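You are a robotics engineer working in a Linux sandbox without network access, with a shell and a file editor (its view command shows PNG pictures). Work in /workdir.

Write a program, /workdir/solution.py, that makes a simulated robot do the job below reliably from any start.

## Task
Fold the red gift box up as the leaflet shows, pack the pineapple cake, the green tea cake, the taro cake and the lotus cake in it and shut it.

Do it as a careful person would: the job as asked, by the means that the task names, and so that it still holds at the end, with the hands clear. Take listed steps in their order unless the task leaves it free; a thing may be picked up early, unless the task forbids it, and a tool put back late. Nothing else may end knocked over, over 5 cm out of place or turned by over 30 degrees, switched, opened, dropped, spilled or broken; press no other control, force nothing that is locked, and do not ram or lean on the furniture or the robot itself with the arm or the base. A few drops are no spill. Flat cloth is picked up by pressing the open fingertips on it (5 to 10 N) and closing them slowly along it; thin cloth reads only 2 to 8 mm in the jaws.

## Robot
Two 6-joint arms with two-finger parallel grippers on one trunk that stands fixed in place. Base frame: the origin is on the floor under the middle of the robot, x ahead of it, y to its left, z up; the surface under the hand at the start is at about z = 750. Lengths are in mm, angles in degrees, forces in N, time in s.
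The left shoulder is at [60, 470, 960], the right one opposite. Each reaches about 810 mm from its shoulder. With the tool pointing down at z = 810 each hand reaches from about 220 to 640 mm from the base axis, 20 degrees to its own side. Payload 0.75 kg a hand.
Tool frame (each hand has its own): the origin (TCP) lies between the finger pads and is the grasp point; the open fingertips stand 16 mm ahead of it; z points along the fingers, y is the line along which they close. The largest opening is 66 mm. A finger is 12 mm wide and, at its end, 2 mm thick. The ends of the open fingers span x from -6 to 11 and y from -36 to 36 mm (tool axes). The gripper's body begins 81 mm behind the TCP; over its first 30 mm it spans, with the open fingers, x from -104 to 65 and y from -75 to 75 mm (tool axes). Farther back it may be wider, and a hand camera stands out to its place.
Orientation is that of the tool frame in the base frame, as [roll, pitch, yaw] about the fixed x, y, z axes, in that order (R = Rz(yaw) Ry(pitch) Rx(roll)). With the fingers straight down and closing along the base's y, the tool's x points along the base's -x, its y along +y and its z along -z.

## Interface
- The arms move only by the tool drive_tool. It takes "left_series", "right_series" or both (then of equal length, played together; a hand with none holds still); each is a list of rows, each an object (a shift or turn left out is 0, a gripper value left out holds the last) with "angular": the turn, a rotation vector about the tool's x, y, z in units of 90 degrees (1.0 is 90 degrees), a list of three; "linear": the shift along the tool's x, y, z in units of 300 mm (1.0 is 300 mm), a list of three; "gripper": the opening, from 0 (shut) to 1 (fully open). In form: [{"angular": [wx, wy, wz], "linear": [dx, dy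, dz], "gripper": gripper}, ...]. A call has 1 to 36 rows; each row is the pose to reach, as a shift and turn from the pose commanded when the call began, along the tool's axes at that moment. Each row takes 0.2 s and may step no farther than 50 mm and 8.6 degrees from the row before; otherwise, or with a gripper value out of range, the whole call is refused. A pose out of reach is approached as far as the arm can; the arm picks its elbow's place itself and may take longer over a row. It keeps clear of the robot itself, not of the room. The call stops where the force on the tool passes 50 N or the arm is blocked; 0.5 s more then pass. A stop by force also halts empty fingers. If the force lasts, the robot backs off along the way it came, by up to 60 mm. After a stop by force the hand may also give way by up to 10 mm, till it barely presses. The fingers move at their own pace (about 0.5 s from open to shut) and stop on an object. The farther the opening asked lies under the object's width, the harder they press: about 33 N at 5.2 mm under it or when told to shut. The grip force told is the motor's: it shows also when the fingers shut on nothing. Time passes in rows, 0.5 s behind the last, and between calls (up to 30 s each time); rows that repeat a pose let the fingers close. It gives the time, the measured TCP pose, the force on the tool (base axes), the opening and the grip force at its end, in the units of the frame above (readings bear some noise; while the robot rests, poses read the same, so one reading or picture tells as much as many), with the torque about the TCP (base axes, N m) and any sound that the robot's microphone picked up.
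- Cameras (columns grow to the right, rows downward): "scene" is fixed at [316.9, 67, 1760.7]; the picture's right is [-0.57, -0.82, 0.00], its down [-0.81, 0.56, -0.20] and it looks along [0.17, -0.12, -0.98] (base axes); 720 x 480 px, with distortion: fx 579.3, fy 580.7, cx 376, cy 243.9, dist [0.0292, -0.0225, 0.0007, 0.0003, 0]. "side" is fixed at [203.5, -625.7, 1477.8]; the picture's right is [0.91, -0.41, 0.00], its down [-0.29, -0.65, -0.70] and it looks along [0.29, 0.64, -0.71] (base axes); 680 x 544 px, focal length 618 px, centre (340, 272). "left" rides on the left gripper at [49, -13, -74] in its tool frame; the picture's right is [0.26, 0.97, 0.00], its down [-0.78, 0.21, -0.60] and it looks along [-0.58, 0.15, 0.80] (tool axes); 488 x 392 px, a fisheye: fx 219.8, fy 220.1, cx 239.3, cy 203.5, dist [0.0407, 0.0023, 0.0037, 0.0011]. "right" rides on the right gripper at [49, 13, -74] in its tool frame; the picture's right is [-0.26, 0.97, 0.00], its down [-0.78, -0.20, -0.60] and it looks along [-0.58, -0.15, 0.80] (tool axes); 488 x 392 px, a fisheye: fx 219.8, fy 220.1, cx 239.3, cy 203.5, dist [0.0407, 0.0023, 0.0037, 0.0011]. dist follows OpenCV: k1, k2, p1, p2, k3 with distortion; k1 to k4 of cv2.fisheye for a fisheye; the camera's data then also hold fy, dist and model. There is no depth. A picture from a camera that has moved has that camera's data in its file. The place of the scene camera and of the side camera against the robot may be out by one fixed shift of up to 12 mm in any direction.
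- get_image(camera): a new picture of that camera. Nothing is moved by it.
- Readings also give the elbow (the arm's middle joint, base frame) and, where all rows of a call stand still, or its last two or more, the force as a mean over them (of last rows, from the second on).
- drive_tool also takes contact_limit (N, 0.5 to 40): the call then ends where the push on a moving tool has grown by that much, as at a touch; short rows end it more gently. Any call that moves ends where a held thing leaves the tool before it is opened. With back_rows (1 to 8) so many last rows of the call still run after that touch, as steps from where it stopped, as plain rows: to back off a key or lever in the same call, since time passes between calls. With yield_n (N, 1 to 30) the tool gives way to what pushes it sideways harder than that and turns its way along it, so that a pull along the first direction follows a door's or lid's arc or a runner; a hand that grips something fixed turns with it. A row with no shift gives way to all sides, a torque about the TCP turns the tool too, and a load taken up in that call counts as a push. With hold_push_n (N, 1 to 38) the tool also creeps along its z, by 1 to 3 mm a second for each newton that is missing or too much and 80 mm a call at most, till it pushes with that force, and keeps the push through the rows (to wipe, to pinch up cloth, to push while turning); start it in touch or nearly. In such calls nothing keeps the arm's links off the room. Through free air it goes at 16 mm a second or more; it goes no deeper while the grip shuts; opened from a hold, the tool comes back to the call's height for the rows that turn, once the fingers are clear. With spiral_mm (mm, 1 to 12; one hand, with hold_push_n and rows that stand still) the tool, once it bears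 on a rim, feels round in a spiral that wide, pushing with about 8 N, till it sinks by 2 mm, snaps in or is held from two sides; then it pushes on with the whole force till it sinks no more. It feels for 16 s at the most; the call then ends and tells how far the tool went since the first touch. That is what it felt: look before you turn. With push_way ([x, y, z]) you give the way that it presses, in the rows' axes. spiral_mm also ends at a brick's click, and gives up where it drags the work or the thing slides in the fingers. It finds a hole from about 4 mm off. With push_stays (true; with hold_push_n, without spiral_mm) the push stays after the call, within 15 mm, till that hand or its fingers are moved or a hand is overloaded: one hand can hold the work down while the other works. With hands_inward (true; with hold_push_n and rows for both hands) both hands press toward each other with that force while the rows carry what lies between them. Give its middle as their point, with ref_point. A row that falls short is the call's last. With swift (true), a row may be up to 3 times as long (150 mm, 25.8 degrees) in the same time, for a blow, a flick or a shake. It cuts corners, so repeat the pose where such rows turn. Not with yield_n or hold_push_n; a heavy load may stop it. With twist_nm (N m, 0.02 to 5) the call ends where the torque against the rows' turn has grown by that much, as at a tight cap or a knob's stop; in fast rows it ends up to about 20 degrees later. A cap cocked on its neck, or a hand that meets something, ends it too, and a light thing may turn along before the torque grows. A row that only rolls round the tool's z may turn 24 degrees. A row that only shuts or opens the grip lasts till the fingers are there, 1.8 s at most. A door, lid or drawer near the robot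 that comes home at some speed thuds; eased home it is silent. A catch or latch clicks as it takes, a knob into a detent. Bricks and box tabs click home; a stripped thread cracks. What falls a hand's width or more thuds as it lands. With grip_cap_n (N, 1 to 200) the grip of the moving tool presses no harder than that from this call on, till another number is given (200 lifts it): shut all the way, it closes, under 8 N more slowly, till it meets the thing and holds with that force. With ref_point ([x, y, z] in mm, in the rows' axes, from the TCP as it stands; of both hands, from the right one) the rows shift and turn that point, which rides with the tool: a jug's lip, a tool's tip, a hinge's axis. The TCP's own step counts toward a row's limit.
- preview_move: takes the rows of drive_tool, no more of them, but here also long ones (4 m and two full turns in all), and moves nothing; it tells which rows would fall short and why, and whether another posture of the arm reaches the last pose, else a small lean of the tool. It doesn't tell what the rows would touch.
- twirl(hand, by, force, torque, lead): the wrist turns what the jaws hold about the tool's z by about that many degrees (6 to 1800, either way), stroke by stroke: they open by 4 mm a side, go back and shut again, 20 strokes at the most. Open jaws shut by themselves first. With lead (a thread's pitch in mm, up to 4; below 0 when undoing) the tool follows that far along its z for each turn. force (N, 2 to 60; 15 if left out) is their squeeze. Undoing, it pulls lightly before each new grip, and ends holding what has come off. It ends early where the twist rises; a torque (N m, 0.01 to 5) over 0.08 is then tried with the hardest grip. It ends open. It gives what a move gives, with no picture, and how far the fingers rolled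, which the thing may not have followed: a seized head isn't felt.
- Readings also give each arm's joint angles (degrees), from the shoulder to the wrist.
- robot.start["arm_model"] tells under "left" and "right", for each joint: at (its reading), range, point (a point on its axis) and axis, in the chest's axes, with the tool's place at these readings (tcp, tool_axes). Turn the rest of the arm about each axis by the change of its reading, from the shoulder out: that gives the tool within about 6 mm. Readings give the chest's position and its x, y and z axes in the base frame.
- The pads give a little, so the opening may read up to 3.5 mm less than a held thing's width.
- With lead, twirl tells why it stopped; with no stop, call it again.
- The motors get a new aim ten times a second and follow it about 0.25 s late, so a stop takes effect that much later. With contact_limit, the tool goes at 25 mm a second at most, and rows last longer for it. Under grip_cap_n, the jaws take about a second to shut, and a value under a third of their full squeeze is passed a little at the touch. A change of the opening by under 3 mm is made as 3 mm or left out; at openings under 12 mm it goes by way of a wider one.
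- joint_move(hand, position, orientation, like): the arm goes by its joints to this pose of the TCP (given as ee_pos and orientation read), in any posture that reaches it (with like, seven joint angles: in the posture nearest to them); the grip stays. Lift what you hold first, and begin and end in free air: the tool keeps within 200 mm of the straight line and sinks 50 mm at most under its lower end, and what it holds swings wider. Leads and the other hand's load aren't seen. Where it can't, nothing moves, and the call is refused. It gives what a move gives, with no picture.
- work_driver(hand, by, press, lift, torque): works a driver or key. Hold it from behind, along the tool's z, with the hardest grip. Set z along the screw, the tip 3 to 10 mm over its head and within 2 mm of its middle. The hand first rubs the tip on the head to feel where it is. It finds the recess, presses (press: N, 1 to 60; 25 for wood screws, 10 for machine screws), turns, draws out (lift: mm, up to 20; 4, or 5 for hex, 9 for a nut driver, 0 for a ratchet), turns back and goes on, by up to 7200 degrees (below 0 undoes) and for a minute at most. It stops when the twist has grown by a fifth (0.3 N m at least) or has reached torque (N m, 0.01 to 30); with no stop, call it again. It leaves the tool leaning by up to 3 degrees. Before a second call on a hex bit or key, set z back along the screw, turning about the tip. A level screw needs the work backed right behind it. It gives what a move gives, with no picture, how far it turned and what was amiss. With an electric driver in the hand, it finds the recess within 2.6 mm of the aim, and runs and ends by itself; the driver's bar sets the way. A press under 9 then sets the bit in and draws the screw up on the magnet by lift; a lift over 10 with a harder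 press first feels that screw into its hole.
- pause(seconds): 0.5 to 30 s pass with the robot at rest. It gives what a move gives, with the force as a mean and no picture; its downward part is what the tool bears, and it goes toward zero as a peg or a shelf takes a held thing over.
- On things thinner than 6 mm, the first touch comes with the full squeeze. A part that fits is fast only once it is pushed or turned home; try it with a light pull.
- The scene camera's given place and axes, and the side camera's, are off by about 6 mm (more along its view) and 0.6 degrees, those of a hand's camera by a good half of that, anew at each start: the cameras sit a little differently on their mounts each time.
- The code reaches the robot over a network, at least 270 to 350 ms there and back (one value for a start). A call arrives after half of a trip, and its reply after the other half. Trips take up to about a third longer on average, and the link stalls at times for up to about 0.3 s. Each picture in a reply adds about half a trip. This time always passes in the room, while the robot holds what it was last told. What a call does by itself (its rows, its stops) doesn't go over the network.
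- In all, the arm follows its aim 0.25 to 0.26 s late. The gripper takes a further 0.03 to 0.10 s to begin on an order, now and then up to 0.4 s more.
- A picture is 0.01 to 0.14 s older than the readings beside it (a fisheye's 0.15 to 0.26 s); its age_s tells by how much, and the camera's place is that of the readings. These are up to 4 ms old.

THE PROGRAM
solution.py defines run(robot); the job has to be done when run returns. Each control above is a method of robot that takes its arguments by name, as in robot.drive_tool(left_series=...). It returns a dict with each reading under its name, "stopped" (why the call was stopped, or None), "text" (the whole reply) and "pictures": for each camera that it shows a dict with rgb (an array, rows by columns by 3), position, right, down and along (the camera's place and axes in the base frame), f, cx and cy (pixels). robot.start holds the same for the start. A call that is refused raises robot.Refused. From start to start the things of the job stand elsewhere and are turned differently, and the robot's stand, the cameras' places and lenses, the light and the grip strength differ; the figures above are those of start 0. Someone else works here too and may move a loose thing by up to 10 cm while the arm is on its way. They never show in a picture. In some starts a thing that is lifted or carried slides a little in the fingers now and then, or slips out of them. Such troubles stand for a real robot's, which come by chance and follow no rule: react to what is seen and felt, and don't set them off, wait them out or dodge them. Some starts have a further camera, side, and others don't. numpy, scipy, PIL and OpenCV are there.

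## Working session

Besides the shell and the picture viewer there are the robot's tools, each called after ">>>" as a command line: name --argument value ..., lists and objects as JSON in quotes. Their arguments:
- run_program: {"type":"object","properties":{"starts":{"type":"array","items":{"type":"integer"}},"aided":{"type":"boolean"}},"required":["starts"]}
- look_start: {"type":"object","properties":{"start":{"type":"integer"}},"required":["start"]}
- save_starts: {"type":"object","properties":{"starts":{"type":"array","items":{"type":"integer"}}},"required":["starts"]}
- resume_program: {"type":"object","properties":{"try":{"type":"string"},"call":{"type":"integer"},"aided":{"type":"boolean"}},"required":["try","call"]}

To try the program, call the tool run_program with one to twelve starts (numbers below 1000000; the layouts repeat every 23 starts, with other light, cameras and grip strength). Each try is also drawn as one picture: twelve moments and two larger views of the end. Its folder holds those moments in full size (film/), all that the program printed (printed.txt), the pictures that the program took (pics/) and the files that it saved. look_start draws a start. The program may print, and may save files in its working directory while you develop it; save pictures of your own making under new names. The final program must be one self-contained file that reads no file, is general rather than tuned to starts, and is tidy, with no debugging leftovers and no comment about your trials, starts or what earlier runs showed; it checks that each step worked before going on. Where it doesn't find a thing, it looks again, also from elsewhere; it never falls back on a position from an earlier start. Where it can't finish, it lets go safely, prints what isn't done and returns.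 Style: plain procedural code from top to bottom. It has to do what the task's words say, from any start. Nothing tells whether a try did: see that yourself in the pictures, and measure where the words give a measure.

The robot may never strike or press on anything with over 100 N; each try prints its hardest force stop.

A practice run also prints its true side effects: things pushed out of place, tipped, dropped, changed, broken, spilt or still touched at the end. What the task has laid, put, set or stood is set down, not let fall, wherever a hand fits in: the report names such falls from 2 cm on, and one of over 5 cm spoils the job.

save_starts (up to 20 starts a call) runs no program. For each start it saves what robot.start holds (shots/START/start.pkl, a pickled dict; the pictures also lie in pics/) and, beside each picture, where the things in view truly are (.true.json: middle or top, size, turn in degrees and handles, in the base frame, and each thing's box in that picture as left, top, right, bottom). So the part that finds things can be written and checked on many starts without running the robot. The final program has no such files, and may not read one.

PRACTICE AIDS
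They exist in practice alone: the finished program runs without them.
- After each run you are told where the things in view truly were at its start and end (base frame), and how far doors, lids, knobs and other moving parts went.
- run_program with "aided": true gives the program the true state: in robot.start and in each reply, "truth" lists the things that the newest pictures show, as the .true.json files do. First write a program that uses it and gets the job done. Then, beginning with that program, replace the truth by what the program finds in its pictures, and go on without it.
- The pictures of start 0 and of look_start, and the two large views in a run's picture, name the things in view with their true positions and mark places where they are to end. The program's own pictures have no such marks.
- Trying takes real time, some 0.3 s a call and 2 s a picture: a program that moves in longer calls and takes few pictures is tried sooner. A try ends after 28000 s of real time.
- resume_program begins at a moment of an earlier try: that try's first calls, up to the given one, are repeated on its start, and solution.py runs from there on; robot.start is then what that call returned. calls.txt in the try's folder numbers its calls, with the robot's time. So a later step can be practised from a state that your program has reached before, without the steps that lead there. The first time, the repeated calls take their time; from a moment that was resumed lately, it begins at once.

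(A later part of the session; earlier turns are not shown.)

```bash
cd /workdir/dev; cat c.py v.py t.py
```

```text
# ---------------------------------------------------------------- seeing

def snap(name):
    """A new picture, with the camera's corrected pose."""
    pic = dict(STATE["robot"].get_image(camera=name)["pictures"][name], name=name)
    pic["pose"] = tip_pose(name) @ ARM[name]["mount"] if name in HANDS else STATE["fixed"][name]
    return pic


def level(x, y, z, yaw):
    return shift(x, y, z) @ turn(2, yaw)


def from_above(pic, image, z, cell):
    """The image laid out on the level plane z: rows along x from 0, columns along y from -750."""
    X, Y = np.meshgrid(np.arange(0, 900, cell), np.arange(-750, 750, cell), indexing="ij")
    at = project(pic, apply(inv(pic["pose"]), np.stack([X, Y, np.full(X.shape, z)], -1))).astype(np.float32)
    return cv2.remap(image, at[..., 0], at[..., 1], cv2.INTER_LINEAR)


def search_blank(pic, z):
    """Rough pose of the flat blank in a picture, and the share of it that is seen red."""
    red, even = redness(pic)
    votes = np.where(red > 0.22, 1.0, np.where(even[..., 1] > 0.6, -1.0, 0.0)).astype(np.float32)
    plan = from_above(pic, votes, z + CARD, 4.0)
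    best = (-np.inf, None)
    for yaw in np.radians(np.arange(0, 360, 3)):
        shape = np.zeros((151, 151), np.float32)
        for panel in PANELS.values():
            corners = np.array(panel[4]) @ turn(2, yaw)[:2, :2].T / 4 + 75
            cv2.fillPoly(shape, [np.round(corners[:, ::-1] * 8).astype(np.int32)], 1, shift=3)
        score = cv2.filter2D(plan, -1, 2 * shape - cv2.dilate(shape, np.ones((7, 7))), borderType=cv2.BORDER_CONSTANT)
        i, j = np.unravel_index(np.argmax(score), score.shape)
        if score[i, j] / shape.sum() > best[0]:
            best = (score[i, j] / shape.sum(), level(4.0 * i, 4.0 * j - 750, z, yaw))
    return best


def fit_view(pic, view, reaches):
    """Pose of the flat blank in the camera's axes, and how firmly the picture fixes it; None if it doesn't fit."""
    for reach in reaches:
        _, P, pixels, normals, _ = silhouette(pic, view, {})
        gap = find_edges(pic, pixels, normals, reach) if len(P) else np.zeros(0)
        seen = np.isfinite(gap)
        if seen.sum() < 50:
            return None
        P, normals, goal = P[seen], normals[seen], (pixels + normals * gap[:, None])[seen]
        for _ in range(4):
            misses = [np.sum((project(pic, apply(view @ twist(v), P)) - goal) * normals, 1)
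                      for v in np.vstack([np.zeros(6), 1e-4 * np.eye(6)])]
            J = (np.array(misses[1:]) - misses[0]).T / 1e-4
            weight = 1 / (1 + (5 * misses[0] / reach) ** 2)
            firmness = J.T @ (J * weight[:, None]) + np.diag([0.01] * 3 + [100] * 3)
            view = view @ twist(-np.linalg.solve(firmness, J.T @ (weight * misses[0])))
    return (view, firmness) if np.median(np.abs(misses[0])) < 0.45 else None


def calibrate():
    """Fit joint offsets, camera mounts and the blank's places to all pictures of the flat blank."""
    views, places = STATE["views"], STATE["places"]
    rigid = np.r_[1, 1, 1, np.radians([1, 1, 1])]
    spreads = {"table": np.array([30.0])}
    for hand in HANDS:
        spreads[hand, "offsets"] = np.radians([1.5, 0.7, 1, 3, 3, 2])
        spreads[hand, "mount"] = rigid * [3, 3, 3, 0.5, 0.5, 0.3]
        spreads[hand, "base"] = rigid * [1.5, 1.5, 1.5, 0.25, 0.25, 0.1]
    spreads.update({name: rigid * [8, 8, 12, 0.7, 0.7, 0.7] for name in STATE["fixed"]})
    spreads.update({i: np.array([30, 30, 0.1]) for i in range(len(places))})
    cuts = np.cumsum([len(v) for v in spreads.values()])

    def unpack(x):
        return {key: part * spreads[key] for key, part in zip(spreads, np.split(x, cuts[:-1]))}

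    def place(p, i):
        return places[i] @ level(p[i][0], p[i][1], p["table"][0], p[i][2])

    def camera(p, pic):
        name = pic["name"]
        if name not in HANDS:
            return camera_pose(pic) @ twist(p[name])
        return (base(p, name) @ links(name, pic["q"] + p[name, "offsets"])[6] @ TIP @ twist(p[name, "mount"])
                @ ARM[name]["given_mount"])

    def base(p, hand):
        return shift(60, 470 * SIDE[hand], 900) @ twist(p[hand, "base"]) @ shift(-60, -470 * SIDE[hand], -900)

    def misfit(x, fits):
        p = unpack(x)
        return np.concatenate([x] + [root @ untwist(inv(view) @ inv(camera(p, pic)) @ place(p, pic["place"]))
                                     for pic, view, root in fits])

    x = np.zeros(cuts[-1])
    for wide in (True, False):
        fits, p = [], unpack(x)
        for pic in views:
            reaches = (36, 30, 24, 18, 12, 8, 5, 3) if wide and pic["name"] in HANDS else (10, 6, 3, 3)
            fit = fit_view(pic, inv(camera(p, pic)) @ place(p, pic["place"]), reaches)
            if fit:
                doubt = 0.3 * np.linalg.inv(fit[1]) + np.diag((rigid * [0.4, 0.4, 0.4, 0.08, 0.08, 0.08]) ** 2)
                fits.append((pic, fit[0], np.linalg.cholesky(np.linalg.inv(doubt)).T))
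        result = least_squares(misfit, x, args=(fits,), loss="soft_l1", f_scale=2.5, max_nfev=12)
        x = result.x
    p = unpack(x)
    for hand in HANDS:
        arm = ARM[hand]
        arm.update(base=base(p, hand), offsets=p[hand, "offsets"], mount=twist(p[hand, "mount"]) @ arm["given_mount"])
        arm["aim"] = tip_pose(hand, arm["wanted"])
    for pic in views:
        if pic["name"] not in HANDS:
            STATE["fixed"][pic["name"]] = camera(p, pic)
    places[:] = [place(p, i) for i in range(len(places))]
    STATE["box"] = places[-1]
    good = np.abs(result.fun[len(x):].reshape(-1, 6)).max(1) < 5
    return {name: sum(ok for ok, fit in zip(good, fits) if fit[0]["name"] == name) for name in HANDS + tuple(STATE["fixed"])}


LOOKS = [[-8, 45, 48, -14, 86, -72], [12, 27, 88, -41, 64, -56], [4, 13, 105, -52, 53, -17], [-5, 20, 90, -6, 72, -27],
         [0, 14, 113, 24, 30, 10], [0, 33, 72, 23, 81, 37], [-2, 40, 54, 27, 59, 112], [-14, 28, 93, 60, 35, 104]]


def survey(looks):
    """Take pictures of the flat blank with every camera, and calibrate on them."""
    STATE.setdefault("places", []).append(STATE["box"])
    place = len(STATE["places"]) - 1
    STATE["views"] += [dict(snap(name), place=place) for name in STATE["fixed"]]
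    middle = apply(STATE["box"], [0, 35, 0])
    for hand in HANDS:
        waist = np.arctan2(470 - SIDE[hand] * middle[1], middle[0] - 60)
        for look in looks:
            rows = swing(hand, np.radians(look) + [waist, 0, 0, 0, 0, 0], 66)
            send({hand: rows + rows[-1:] * 2})
            STATE["views"].append(dict(snap(hand), place=place, q=ARM[hand]["q"]))
        send({hand: swing(hand, HOME)})
    return calibrate()


def votes(pic):
    """+1 where the picture shows red card, -1 where it shows the table, 0 elsewhere; at half size."""
    if "votes" not in pic:
        red, even = redness(pic)
        pic["votes"] = np.where(red > 0.22, 1, np.where(even[..., 1] > 0.5, -1, 0)).astype(np.float32)[::2, ::2]
    return pic["votes"]


OUTLINES = {name: np.vstack([np.linspace(a, b, 1 + int(np.linalg.norm(np.subtract(b, a)) / 30), endpoint=False)
                             for a, b in zip(panel[4], panel[4][1:] + panel[4][:1])]) for name, panel in PANELS.items()}


def overlap(pics, box, folds):
    """How well the model covers the red in the pictures, and no table."""
    frames = panel_frames(folds)
    points = np.vstack([apply(box @ frames[name], np.c_[P, np.full(len(P), CARD / 2)]) for name, P in OUTLINES.items()])
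    cuts = np.cumsum([len(P) for P in OUTLINES.values()])[:-1]
    score = 0.0
    for pic in pics:
        mask = np.zeros(votes(pic).shape, np.uint8)
        for part in np.split(np.round(project(pic, apply(inv(pic["pose"]), points)) * 4).astype(np.int32), cuts):
            cv2.fillPoly(mask, [part], 1, shift=3)
        score += votes(pic)[mask > 0].sum() / max((votes(pic) > 0).sum(), 1000)
    return score / len(pics)


def fit_edges(pics, box, folds, names, reaches=(8, 5, 3)):
    """Refine the box's place and the named folds on the card's outline; also gives how firmly each is fixed."""
    folds = dict(folds)
    spread = np.r_[10, 10, 0.1, [0.5 if name[:3] == "top" else 8.0 for name in names]]
    for reach in reaches:
        marks = []
        for pic in pics:
            panel, P, pixels, normals, _ = silhouette(pic, inv(pic["pose"]) @ box, folds)
            gap = find_edges(pic, pixels, normals, reach) if len(P) else np.zeros(0)
            seen = np.isfinite(gap)
            index = [list(PANELS).index(name) for name in panel[seen]]
            marks.append((pic, index, np.c_[P[seen], np.ones(seen.sum())], normals[seen], (pixels + normals * gap[:, None])[seen]))

        def misses(x):
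            x = x * spread
            frames = np.array(list(panel_frames({**folds, **{n: folds.get(n, 0) + d for n, d in zip(names, x[3:])}}).values()))
            return np.concatenate([np.sum((project(pic, np.einsum("nij,nj->ni", (inv(pic["pose"]) @ box @ level(x[0], x[1], 0, x[2]) @ frames)[index], P))
                                           - goal) * normals, 1) for pic, index, P, normals, goal in marks])

        x = np.zeros(len(spread))
        first = misses(x)
        J = np.array([misses(step) - first for step in 1e-3 * np.eye(len(x))]).T / 1e-3
        for _ in range(6):
            weight = 1 / (1 + (4 * (first + J @ x) / reach) ** 2)
            firmness = 0.25 * J.T @ (J * weight[:, None]) + np.eye(len(x))
            x = -np.linalg.solve(firmness, 0.25 * J.T @ (weight * first))
        x = x * spread
        box = box @ level(x[0], x[1], 0, x[2])
        folds.update({n: folds.get(n, 0) + d for n, d in zip(names, x[3:])})
    return box, folds, np.sqrt(np.diag(np.linalg.inv(firmness))) * spread


RANGES = {"front": (0, 108), "back": (0, 108), "lid": (-84, 96), "tuck": (-48, 108), "outer": (0, 96), "top": (0, 96),
          "inner": (0, 96), "fear": (-60, 108), "bear": (-60, 108), "wing": (-24, 108)}


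def fit_box(pics, groups):
    """Bring the model into line with the pictures; each group names folds that are searched for together."""
    box, folds = STATE["box"], dict(STATE["folds"])
    for step in (12, 6, 3):
        for names in map(str.split, groups):
            ranges = [np.arange(*RANGES[name.strip("+-")] + (6.0 * len(names),)) if step > 3 else folds[name] + np.arange(-6, 7, 3)
                      for name in names]
            old = [folds.get(name, 0) for name in names]
            best = max(itertools.product(*ranges),
                       key=lambda new: overlap(pics, box, {**folds, **dict(zip(names, new))}) - 2e-5 * np.abs(np.subtract(new, old)).sum())
            folds.update(zip(names, best))
        for _ in range(12):
            tries = [box] + [box @ level(x, y, 0, w / 150) for x, y, w in step * np.vstack([np.eye(3), -np.eye(3)])]
            best = np.argmax([overlap(pics, T, folds) for T in tries])
            if best == 0:
                break
            box = tries[best]
    STATE["box"], STATE["folds"], STATE["doubt"] = fit_edges(pics, box, folds, list(folds))
    return overlap(pics, STATE["box"], STATE["folds"])


# ---------------------------------------------------------------- placing the hands

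UP, AHEAD = np.array([0, 0, 1.0]), np.array([1.0, 0, 0])


def axes(z, x):
    z = unit(z)
    y = unit(np.cross(z, x))
    return np.c_[np.cross(y, z), y, z]


def tool(p, z, x):
    return STATE["box"] @ pose(axes(z, x), p)


HAND_CORNERS = np.array([(x, s * y, z) for s in (1, -1) for x, y, z in
                         ((-30, 75, -97), (22, 75, -97), (-107, 22, -108), (-107, 22, -152), (63, 26, -85), (0, 36, 0))])


def reachable(hand, T):
    """Whether the arm gets there, with the hand clear of the robot's own platform."""
    corners = apply(T, HAND_CORNERS)
    if np.any((corners[:, 0] < 224) & (corners[:, 2] < 860)):
        return False
    try:
        return joints_for(hand, T) is not None
    except Trouble:
        return False


def leaning(hand, p, least=20):
    """A fingertip pose at p with the hand leaning to its own side, as upright as the reach allows."""
    for tilt in range(least, 46, 5):
        for ahead in (0, 0.2, 0.4):
            T = pose(axes([ahead, -SIDE[hand] * np.tan(np.radians(tilt)), -1], -AHEAD), p)
            if reachable(hand, shift(8, -8 * SIDE[hand], -5) @ T) and reachable(hand, shift(0, 0, 40) @ T):
                return T
    return None


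def watching(hand):
    """A posture beside the box from which the hand's camera sees all of it."""
    middle = STATE["box"][:3, 3]
    eye = np.array([middle[0] - 30, middle[1] + 230 * SIDE[hand], middle[2] + 270])
    view = axes(middle + [0, 0, 30] - eye, -SIDE[hand] * AHEAD)
    return joints_for(hand, pose(view, eye) @ turn(0, np.radians(-12)) @ inv(ARM[hand]["mount"]))


def look(*groups):
    """Step back, take a picture with every camera, and bring the model of the box up to date."""
    rows = {hand: swing(hand, watching(hand), 66) for hand in HANDS}
    send({hand: rows[hand] + rows[hand][-1:] for hand in HANDS})
    for hand in HANDS:
        if ARM[hand]["guessed"]:
            jump(hand, watching(hand))
    STATE["pics"] = [snap(name) for name in HANDS + tuple(STATE["fixed"])]
    return fit_box(STATE["pics"], groups)


def find_table(pics):
    """Map how far each place lies inside the table's edge."""
    z = STATE["box"][2, 3]
    pale = sum(from_above(pic, np.float32(redness(pic)[1].min(2) > 0.6), z, 5.0) for pic in pics)
    plan = cv2.morphologyEx(np.uint8(pale > 1.5), cv2.MORPH_OPEN, np.ones((7, 7)))
    hull = cv2.fillConvexPoly(np.zeros_like(plan), cv2.convexHull(cv2.findNonZero(plan)), 1)
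    STATE["table"] = 5.0 * cv2.distanceTransform(hull, cv2.DIST_L2, 5)


def on_table(p, margin):
    return STATE["table"][int(np.clip(p[0] / 5, 0, 179)), int(np.clip(p[1] / 5 + 150, 0, 299))] >= margin


def slide_blank(goal):
    """Drag the flat blank to a pose with the fingertips of both hands, in strokes."""
    middle = shift(0, 42, 0)
    spots = [(u, v) for v, wide in ((-80, 110), (-30, 180), (30, 180), (80, 110), (130, 70), (175, 100), (235, 50))
             for u in np.linspace(-wide, wide, 1 + wide // 20)]
    for _ in range(7):
        start = STATE["box"] @ middle
        way = untwist(inv(start) @ goal @ middle)
        if np.linalg.norm(way[:2]) < 15 and abs(way[5]) < 0.1:
            return
        for share in (1, 0.7, 0.5, 0.35, 0.2):
            path = [start @ twist(way * share * t) @ inv(middle) for t in np.linspace(0, 1, 7)]
            tracks = [np.array([apply(T, [u, v, CARD + 1]) for T in path]) for u, v in spots]
            tracks = [P for P in tracks if all(295 < p[0] < max(goal[0, 3] + 160, start[0, 3] + 60) and on_table(p, 20) for p in P)]
            usable = [[P for P in tracks if all(leaning(hand, p) is not None for p in P[::3])] for hand in HANDS]
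            pairs = [(np.min(P[:, 1] - Q[:, 1]), P, Q) for P in usable[0] for Q in usable[1]]
            apart, *pair = max(pairs, key=lambda pair: pair[0], default=[0])
            if apart > 170:
                break
        else:
            raise Trouble("the blank can't be reached with both hands")
        poses = {hand: [leaning(hand, p) for p in P] for hand, P in zip(HANDS, pair)}
        send({hand: swing(hand, joints_for(hand, shift(0, 0, 40) @ poses[hand][0]), 0) for hand in HANDS})
        send({hand: route(hand, poses[hand][:1], 50) + route(hand, poses[hand][:1], force=-8 * UP) for hand in HANDS})
        send({hand: [(command_for(hand, blend(A, B, t), 2 * unit(B[:3, 3] - A[:3, 3]) - 8 * UP), 0)
                     for A, B in zip(poses[hand], poses[hand][1:]) for t in (0.33, 0.67, 1)] for hand in HANDS})
        send({hand: route(hand, [poses[hand][-1]]) + route(hand, [shift(0, 0, 40) @ poses[hand][-1]]) for hand in HANDS})
        STATE["box"] = path[-1]
        look()
    raise Trouble("the blank doesn't slide into place")
```

```bash
cd /workdir/dev; cat s.py z.py
```

```text
# ---------------------------------------------------------------- folding

def other(hand):
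    return HANDS[hand == "left"]


def go(hand, T, grip=None):
    """Swing the hand through the air to a pose."""
    send({hand: swing(hand, joints_for(hand, T), grip)})


def hold(hand, u, v, tilt=25):
    """Press the card onto the table with the shut fingertips."""
    T = leaning(hand, apply(STATE["box"], [u, v, CARD + 1.5]), tilt)
    if T is None:
        raise Trouble("the box is out of reach")
    go(hand, shift(0, 0, 80) @ T, 0)
    send({hand: route(hand, [shift(0, 0, 10) @ T]) + route(hand, [T], 25) + route(hand, [T], force=-18 * UP)})


def let_go(hand, height=80):
    send({hand: route(hand, [ARM[hand]["aim"]]) + route(hand, [shift(0, 0, height) @ ARM[hand]["aim"]])})


def crease(name, along=0.0):
    """Frame on the table under a crease of the flat blank, with x toward the flap's free edge."""
    _, axis, sense, at, _ = PANELS[name]
    return STATE["box"] @ (level(at, along, 0, np.pi * (sense > 0)) if axis else level(along, at, 0, sense * np.pi / 2))


def beside(frame, x, z, tilt, grip=0):
    """The hand, leaning away from a crease by tilt, with the inner edge of its lower fingertip at x, z."""
    T = frame @ shift(x, 0, z) @ turn(1, np.radians(tilt)) @ shift(-grip / 2, 0, 0)
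    return T @ pose(axes(-UP, [0, -np.sign(frame[0, 1]), 0]), np.zeros(3))


def pry(hand, frame, length, angle):
    """Lift a flap that lies flat: a fingertip presses on its cut edge and carries that round the crease."""
    out = frame[:3, 0]
    go(hand, beside(frame, length + 3, 60, 14, 66), 66)
    move(hand, beside(frame, length + 3, 8, 14, 66))
    settle(hand)
    rows = route(hand, [beside(frame, length + 3, -1.5, 14, 66)], 20, force=-3 * UP)
    rows += rows[-1:] + route(hand, [beside(frame, length, -1.5, 14, 66)], force=-11 * out - 3 * UP)
    rows += route(hand, [beside(frame, length - 2, 3, 14, 66)], 3.5, force=-11 * out - 2 * UP)
    for a in np.radians(angle) * np.array([0.1, 0.2, 0.33, 0.46, 0.6, 0.74, 0.88, 1, 1]):
        T = beside(frame, length * np.cos(a), length * np.sin(a), 14, 66)
        push = -10 * (np.cos(a) * out + np.sin(a) * UP) + 200 / length * (np.cos(a) * UP - np.sin(a) * out)
        rows.append((command_for(hand, T, push), 66))
    send({hand: rows})
    move(hand, beside(frame, (length + 15) * np.cos(a), (length + 15) * np.sin(a), 14, 66))


def push_over(hand, frame, length, angle, tilt=14):
    """Where the shut fingertips keep a flap at an angle: under its edge at first, then on its face."""
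    a, t = np.radians(angle), np.radians(tilt)
    under = np.clip((90 - tilt - angle) / 20, 0, 1)
    x, z = np.array([np.cos(a), np.sin(a)]) * (length - 9 * (1 - under)) + 3 * np.array([np.sin(a), -0.6 * np.cos(a)])
    return beside(frame, x - 9 * under * np.sin(t) + 3 * under, z + CARD / 2 - 9 * under * np.cos(t), tilt)


def pinching(name, point, way, **folds):
    """The fingertips on either face of a panel at a point of it, having come from its edge along way."""
    T = STATE["box"] @ panel_frames({**STATE["folds"], **folds})[name] @ shift(*point, CARD / 2)
    z = T[:3, :2] @ way
    x = np.cross(T[:3, 2], z)
    return pose(axes(z, -x * np.sign(x[0])), T[:3, 3])


def press_back_wall(hand, angle):
    """Work the back wall up and over to an angle, with the lid as its lever."""
    def at(back, slope):
        return pinching("lid", (0, 183), (0, -1), back=back, lid=slope - back)

    back = STATE["folds"]["back"]
    slope = back + STATE["folds"]["lid"]
    T = at(back, max(slope, 38))
    go(hand, shift(0, 0, 60) @ T @ shift(0, 0, -125), 66)
    move(hand, T @ shift(0, 0, -110), T)
    move(hand, grip=0)
    path = [(back, max(slope, 38))] + [step for step in ((45, 55), (70, 55), (120, 48), (170, 62)) if back < step[0]]
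    angles = np.linspace(back, angle, 2 + int((angle - back) / 8))
    rows = []
    for a in angles:
        push = np.interp(a, [0, 60, 140, 170], [2, 7, 8, 13]) * (np.cos(np.radians(a)) * UP - np.sin(np.radians(a)) * STATE["box"][:3, 1])
        rows.append((command_for(hand, at(a, np.interp(a, *zip(*path))), push), 0))
    send({hand: rows + rows[-1:]})
    move(hand, *[at(a, np.interp(a, [90, 170], [40, 62])) for a in np.linspace(angle, 90, 8)])
    move(hand, grip=66)
    move(hand, ARM[hand]["aim"] @ shift(0, 0, -110))


def press_front_wall(hand, angle):
    """Push the front wall, which is off the table already, up and over to an angle."""
    frame = crease("front", 28 * np.sign(STATE["box"][0, 0]))
    start = STATE["folds"]["front"] - 3
    T = push_over(hand, frame, 53, start, 30)
    go(hand, shift(*(20 * frame[:3, 0] + 60 * UP)) @ T, 0)
    move(hand, shift(*(15 * frame[:3, 0])) @ T)
    rows = []
    for a in np.linspace(start, angle, 2 + int((angle - start) / 8)):
        push = np.interp(a, [30, 140, 170], [2, 4, 9]) * (np.cos(np.radians(a)) * UP - np.sin(np.radians(a)) * frame[:3, 0])
        rows.append((command_for(hand, push_over(hand, frame, 53, a, 30), push), 0))
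    send({hand: rows + rows[-1:]})
    move(hand, *[push_over(hand, frame, 53, a, 30) for a in np.linspace(angle, 70, 8)])
    let_go(hand)


def turn_box(hand, goal):
    """Take the box by its front wall and slide it round on the table to a pose."""
    start = STATE["box"]
    angle = untwist(inv(start) @ goal)[5]
    path = [shift(*(t * (goal - start)[:3, 3])) @ start @ turn(2, t * angle) for t in np.linspace(0, 1, 13)]
    wall = panel_frames(STATE["folds"])["front"]
    choices = []
    for u in (0, -30, 30):
        for slant in (0, -0.25, 0.25, -0.5, 0.5):
            for flip in (1, -1):
                grasp = wall @ pose(axes([slant, 1, 0], [flip, 0, 0]), [u, -74, CARD / 2])
                if all(reachable(hand, T @ grasp @ shift(0, 0, z)) for T in path for z in (3, -50)):
                    roll = max(abs(joints_for(hand, T @ grasp)[5]) for T in path)
                    choices.append((abs(u) / 60 + abs(slant) + roll, grasp))
    if not choices:
        raise Trouble("the box can't be turned from here")
    grasp = min(choices, key=lambda choice: choice[0])[1]
    go(hand, start @ grasp @ shift(0, 0, -70), 30)
    move(hand, start @ grasp)
    move(hand, grip=0)
    move(hand, *[shift(0, 0, 1) @ T @ grasp for T in path], speed=80)
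    settle(hand, 2)
    move(hand, grip=30)
    move(hand, goal @ grasp @ shift(0, 0, -70))
    STATE["box"] = goal


def fold_ear(hand, name):
    """Sweep an ear of a standing wall inward with the fingertips, far enough that it stays square."""
    s, end = -PANELS[name][2], 1 if name[0] == "b" else -1
    toward = -STATE["box"][0, :3]

    def at(angle, radius=38):
        F = panel_frames({**STATE["folds"], name: angle})[name]
        p = apply(F, [s * (85 + radius), end * 69, -np.interp(angle, [0, 90], [8, 4])])
        lean = [-s * np.interp(angle, [30, 130], [0.8, 0.5]), end * np.interp(angle, [70, 150], [0, 0.35]), -1]
        return tool([p[0], p[1], 14], lean, toward), STATE["box"][:3, :3] @ F[:3, 2]

    start = STATE["folds"][name] - 10
    go(hand, at(start, 65)[0] @ shift(0, 0, -90), 0)
    move(hand, at(start, 65)[0], at(start)[0])
    rows = []
    for angle in np.linspace(start, 152, 24):
        T, push = at(angle)
        rows.append((command_for(hand, T, 2 * push), 0))
    send({hand: rows})
    move(hand, at(140)[0], at(120)[0], at(100)[0], shift(0, 0, 70) @ at(90)[0])
    STATE["folds"][name] = 88


def roll(hand, n, keys):
    """Lead the inner fingertip over the inner wall: fold angles, place on it, tilt, opening and forces."""
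    s = -PANELS["outer" + n][2]
    frame = crease("outer" + n)
    rows = []
    for A, B in zip(keys, keys[1:]):
        for outer, top, inner, radius, off, tilt, grip, push, drag in np.linspace(A, B, 7)[1:]:
            F = panel_frames({"outer" + n: outer, "top" + n: top, "inner" + n: inner})["inner" + n]
            x, _, z = apply(inv(frame) @ STATE["box"] @ F, [s * (148 + radius), 0, -off])
            rows.append((command_for(hand, beside(frame, x, z, tilt, -grip), (STATE["box"] @ F)[:3, :3] @ [s * drag, 0, push]), grip))
    send({hand: rows})


def roll_side(hand, n):
    """Push a side wall up, roll its inner wall over the ears, and squeeze the two together."""
    frame = crease("outer" + n)
    outer, top, inner = (STATE["folds"].get(name + n, 0) for name in ("outer", "top", "inner"))
    go(hand, beside(frame, 125, 80, 35), 0)
    move(hand, beside(frame, 125, 18, 35))
    roll(hand, n, [[outer, top, inner, 45, 6, 35, 0, 0, 0],
                   [outer, top, inner, 45, 6, 35, 0, 0, 0],
                   [40, 10, inner + 15, 40, 2, 28, 25, 2, 0],
                   [88, 12, inner + 25, 38, 2, 20, 60, 2, 0],
                   [88, 15, 80, 38, 2, 15, 54, 2, 0],
                   [90, 20, 110, 40, 1, 10, 42, 2, 0],
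                   [90, 40, 120, 40, 0, 5, 24, 2, 2],
                   [90, 55, 120, 40, 0, 0, 12, 0, 2]])
    move(hand, grip=0)


def latch_side(hand, n):
    """Draw the box near by its squeezed side wall, and tip that inward till its top comes down and the tabs click."""
    near = shift(0, 45 * SIDE[hand] - STATE["box"][1, 3], 0)
    STATE["box"] = near @ STATE["box"]
    T, corner = near @ tip_pose(hand), crease("outer" + n) @ shift(0, 0, 54)
    move(hand, T, speed=60)
    for a in np.radians(range(10, 41, 5)):
        tipped, clicked = corner @ turn(1, -a) @ shift(-22 * np.sin(a), 0, 0) @ inv(corner) @ T, bool(STATE["heard"])
        if reachable(hand, tipped):
            move(hand, tipped, speed=20, force=-14 * UP)
        if clicked:
            break
    move(hand, grip=40)
    move(hand, T)
    release(hand, 60)


def press_tops():
    """Press the tops of both side walls home."""
    poses = {hand: leaning(hand, apply(STATE["box"], [82 * SIDE[hand], 0, 57]), 15) for hand in HANDS}
    send({hand: swing(hand, joints_for(hand, shift(0, 0, 25) @ T), 0) for hand, T in poses.items()})
    for hand in HANDS:
        settle(hand)
    send({hand: route(hand, [T], 30) + route(hand, [T], force=-12 * UP) + 3 * route(hand, [T], force=-26 * UP)[-1:] for hand, T in poses.items()})
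    send({hand: route(hand, [T]) + route(hand, [shift(0, 0, 40) @ T]) for hand, T in poses.items()})


def bring(hand, goal):
    """Take the finished tray by the side wall next to the hand, and slide it to a pose."""
    grasp = pose(axes(-UP, [0, 1, 0]), [85 * SIDE[hand], 0, 32])
    go(hand, STATE["box"] @ grasp @ shift(0, 0, -60), 34)
    move(hand, STATE["box"] @ grasp)
    move(hand, grip=0)
    move(hand, shift(0, 0, 1) @ goal @ grasp, speed=70)
    settle(hand, 2)
    release(hand, 34)
    STATE["box"] = goal


def square_wall(hand, ear):
    """Draw the front or back wall upright by one of its ears, and hold it there."""
    wall, s = PANELS[ear][0], -PANELS[ear][2]
    end = PANELS[wall][2]
    upright = tool([s * 85, end * 22, 24], [0, 0, -1], -STATE["box"][0, :3])

    def at(angle):
        return STATE["box"] @ panel_frames({wall: angle - 90})[wall] @ inv(STATE["box"]) @ upright

    start = STATE["folds"][wall]
    go(hand, at(start) @ shift(0, 0, -60), 30)
    move(hand, at(start))
    settle(hand)
    move(hand, grip=0)
    move(hand, at(start / 2 + 45), at(90), speed=25, force=-3 * UP)


def release(hand, grip=30):
    move(hand, grip=grip)
    move(hand, ARM[hand]["aim"] @ shift(0, 0, -65), grip_cap_n=200)


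# ---------------------------------------------------------------- the job

def attempt(step, *args):
    """Do a step; where it goes wrong, let go and say so."""
    try:
        step(*args)
        return True
    except (Trouble, STATE["robot"].Refused) as why:
        print("%s: %s" % (step.__name__, why))
        recover()
        return False


def find_blank():
    for _ in range(3):
        STATE["box"] = max((search_blank(snap(name), 750) for name in STATE["fixed"]), key=lambda found: found[0])[1]
        STATE.update(views=[], places=[])
        good = survey(LOOKS)
        if min(good[hand] for hand in HANDS) >= 4:
            return
    raise Trouble("the flat box isn't found")


def clear_bench():
    """Choose the place to work at, and set the cakes that lie in the way aside."""
    find_table(find_cakes(TINTS))
    x = next(x for x in range(350, 600, 5) if on_table((x, 0), 65))
    lid = np.sign(STATE["box"][1, 1])
    STATE["bench"] = level(x, -30 * lid, STATE["box"][2, 3], np.pi * (lid < 0))
    for _ in range(10):
        names = [name for name, (top, _) in STATE["cakes"].items() if in_the_way(top[:2, 3])]
        if not names:
            return
        name = min(names, key=lambda name: STATE["cakes"][name][0][0, 3])
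        if not attempt(park, name):
            find_cakes([name])
    raise Trouble("the cakes can't be moved out of the way")


def work_front(hand, s):
    hold(other(hand), 28 * s, 30, 40)
    if STATE["folds"].get("front", 0) < 15:
        pry(hand, crease("front", 28 * s), 53, 65)
        let_go(hand, 40)
    else:
        press_front_wall(hand, 170)
    let_go(other(hand))


def work_back(hand, s):
    if STATE["folds"].get("back", 0) + STATE["folds"].get("lid", 0) < 17:
        hold(other(hand), 0, -12, 15)
        pry(hand, crease("lid"), 151, 70)
        let_go(hand, 40)
    else:
        hold(other(hand), 40 * s, -14, 15)
        press_back_wall(hand, 172)
    let_go(other(hand))


def raise_walls():
    s = np.sign(STATE["box"][1, 1])
    behind, before = HANDS[::int(s)]
    for _ in range(5):
        attempt(work_front, before, s)
        look("front", "fear+", "fear-")
        if STATE["folds"]["front"] > 65:
            break
    else:
        raise Trouble("the front wall doesn't stay up")
    for _ in range(5):
        attempt(work_back, behind, s)
        look("back lid", "tuck", "bear+", "bear-")
        if STATE["folds"]["back"] > 62:
            break
    else:
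        raise Trouble("the back wall doesn't stay up")
    goal = level(max(400, STATE["bench"][0, 3]), 0, STATE["box"][2, 3], np.pi / 2)
    for _ in range(3):
        attempt(turn_box, before, goal)
        look()
        if np.linalg.norm(untwist(inv(goal) @ STATE["box"]) * [1, 1, 1, 100, 100, 100]) < 25:
            return
    raise Trouble("the box doesn't turn")


def work_ears(hand, names):
    hold(other(hand), -32 * SIDE[hand], 0)
    for name in names:
        fold_ear(hand, name)
    let_go(other(hand))


def fold_ears(hand, n):
    for _ in range(4):
        names = [name for name in ("fear" + n, "bear" + n) if STATE["folds"][name] < 70]
        if not names:
            return
        attempt(work_ears, hand, names)
        look("front", "back", *names)
    raise Trouble("the ears don't stay in")


def work_side(hand, n):
    far = "+-"[n == "+"]
    if STATE["folds"].get("inner" + n, 0) < 15:
        hold(other(hand), -32 * SIDE[hand], 0)
        pry(hand, crease("inner" + n) @ shift(-3, 0, 0), 54.2, 65)
        let_go(hand, 40)
        let_go(other(hand))
        return
    if STATE["folds"].get("outer" + far, 0) > 80:
        hold(other(hand), -25 * SIDE[hand], 0, 20)
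        roll_side(hand, n)
        let_go(other(hand))
    else:
        square_wall(other(hand), "fear" + far)
        release(other(hand))
        square_wall(other(hand), "bear" + far)
        move(other(hand), force=-12 * UP)
        roll_side(hand, n)
        release(other(hand))
    send({other(hand): swing(other(hand), watching(other(hand)), 66)})
    latch_side(hand, n)
    if STATE["heard"]:
        STATE["folds"].update({"outer" + n: 90, "top" + n: 90, "inner" + n: 90, "fear" + n: 90, "bear" + n: 90})


def fold_side(hand, n):
    for _ in range(4):
        STATE["heard"] = []
        attempt(work_side, hand, n)
        look("outer%s inner%s" % (n, n), "front", "back")
        if STATE["heard"] and STATE["folds"]["outer" + n] > 80:
            STATE["folds"].update({name + n: 90 for name in ("outer", "top", "inner", "fear", "bear")})
            return
    raise Trouble("a side wall doesn't click in")


def pack_cakes():
    names = sorted(TINTS, key=lambda name: STATE["cakes"][name][0][1, 3])
    for name, (u, v) in zip(names, ((-33, -17), (-33, 25), (33, -17), (33, 25))):
        for _ in range(4):
            if attempt(pack, name, u, v):
                break
            find_cakes([name])
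        else:
            raise Trouble("the %s cake isn't packed" % name)
        look()
```

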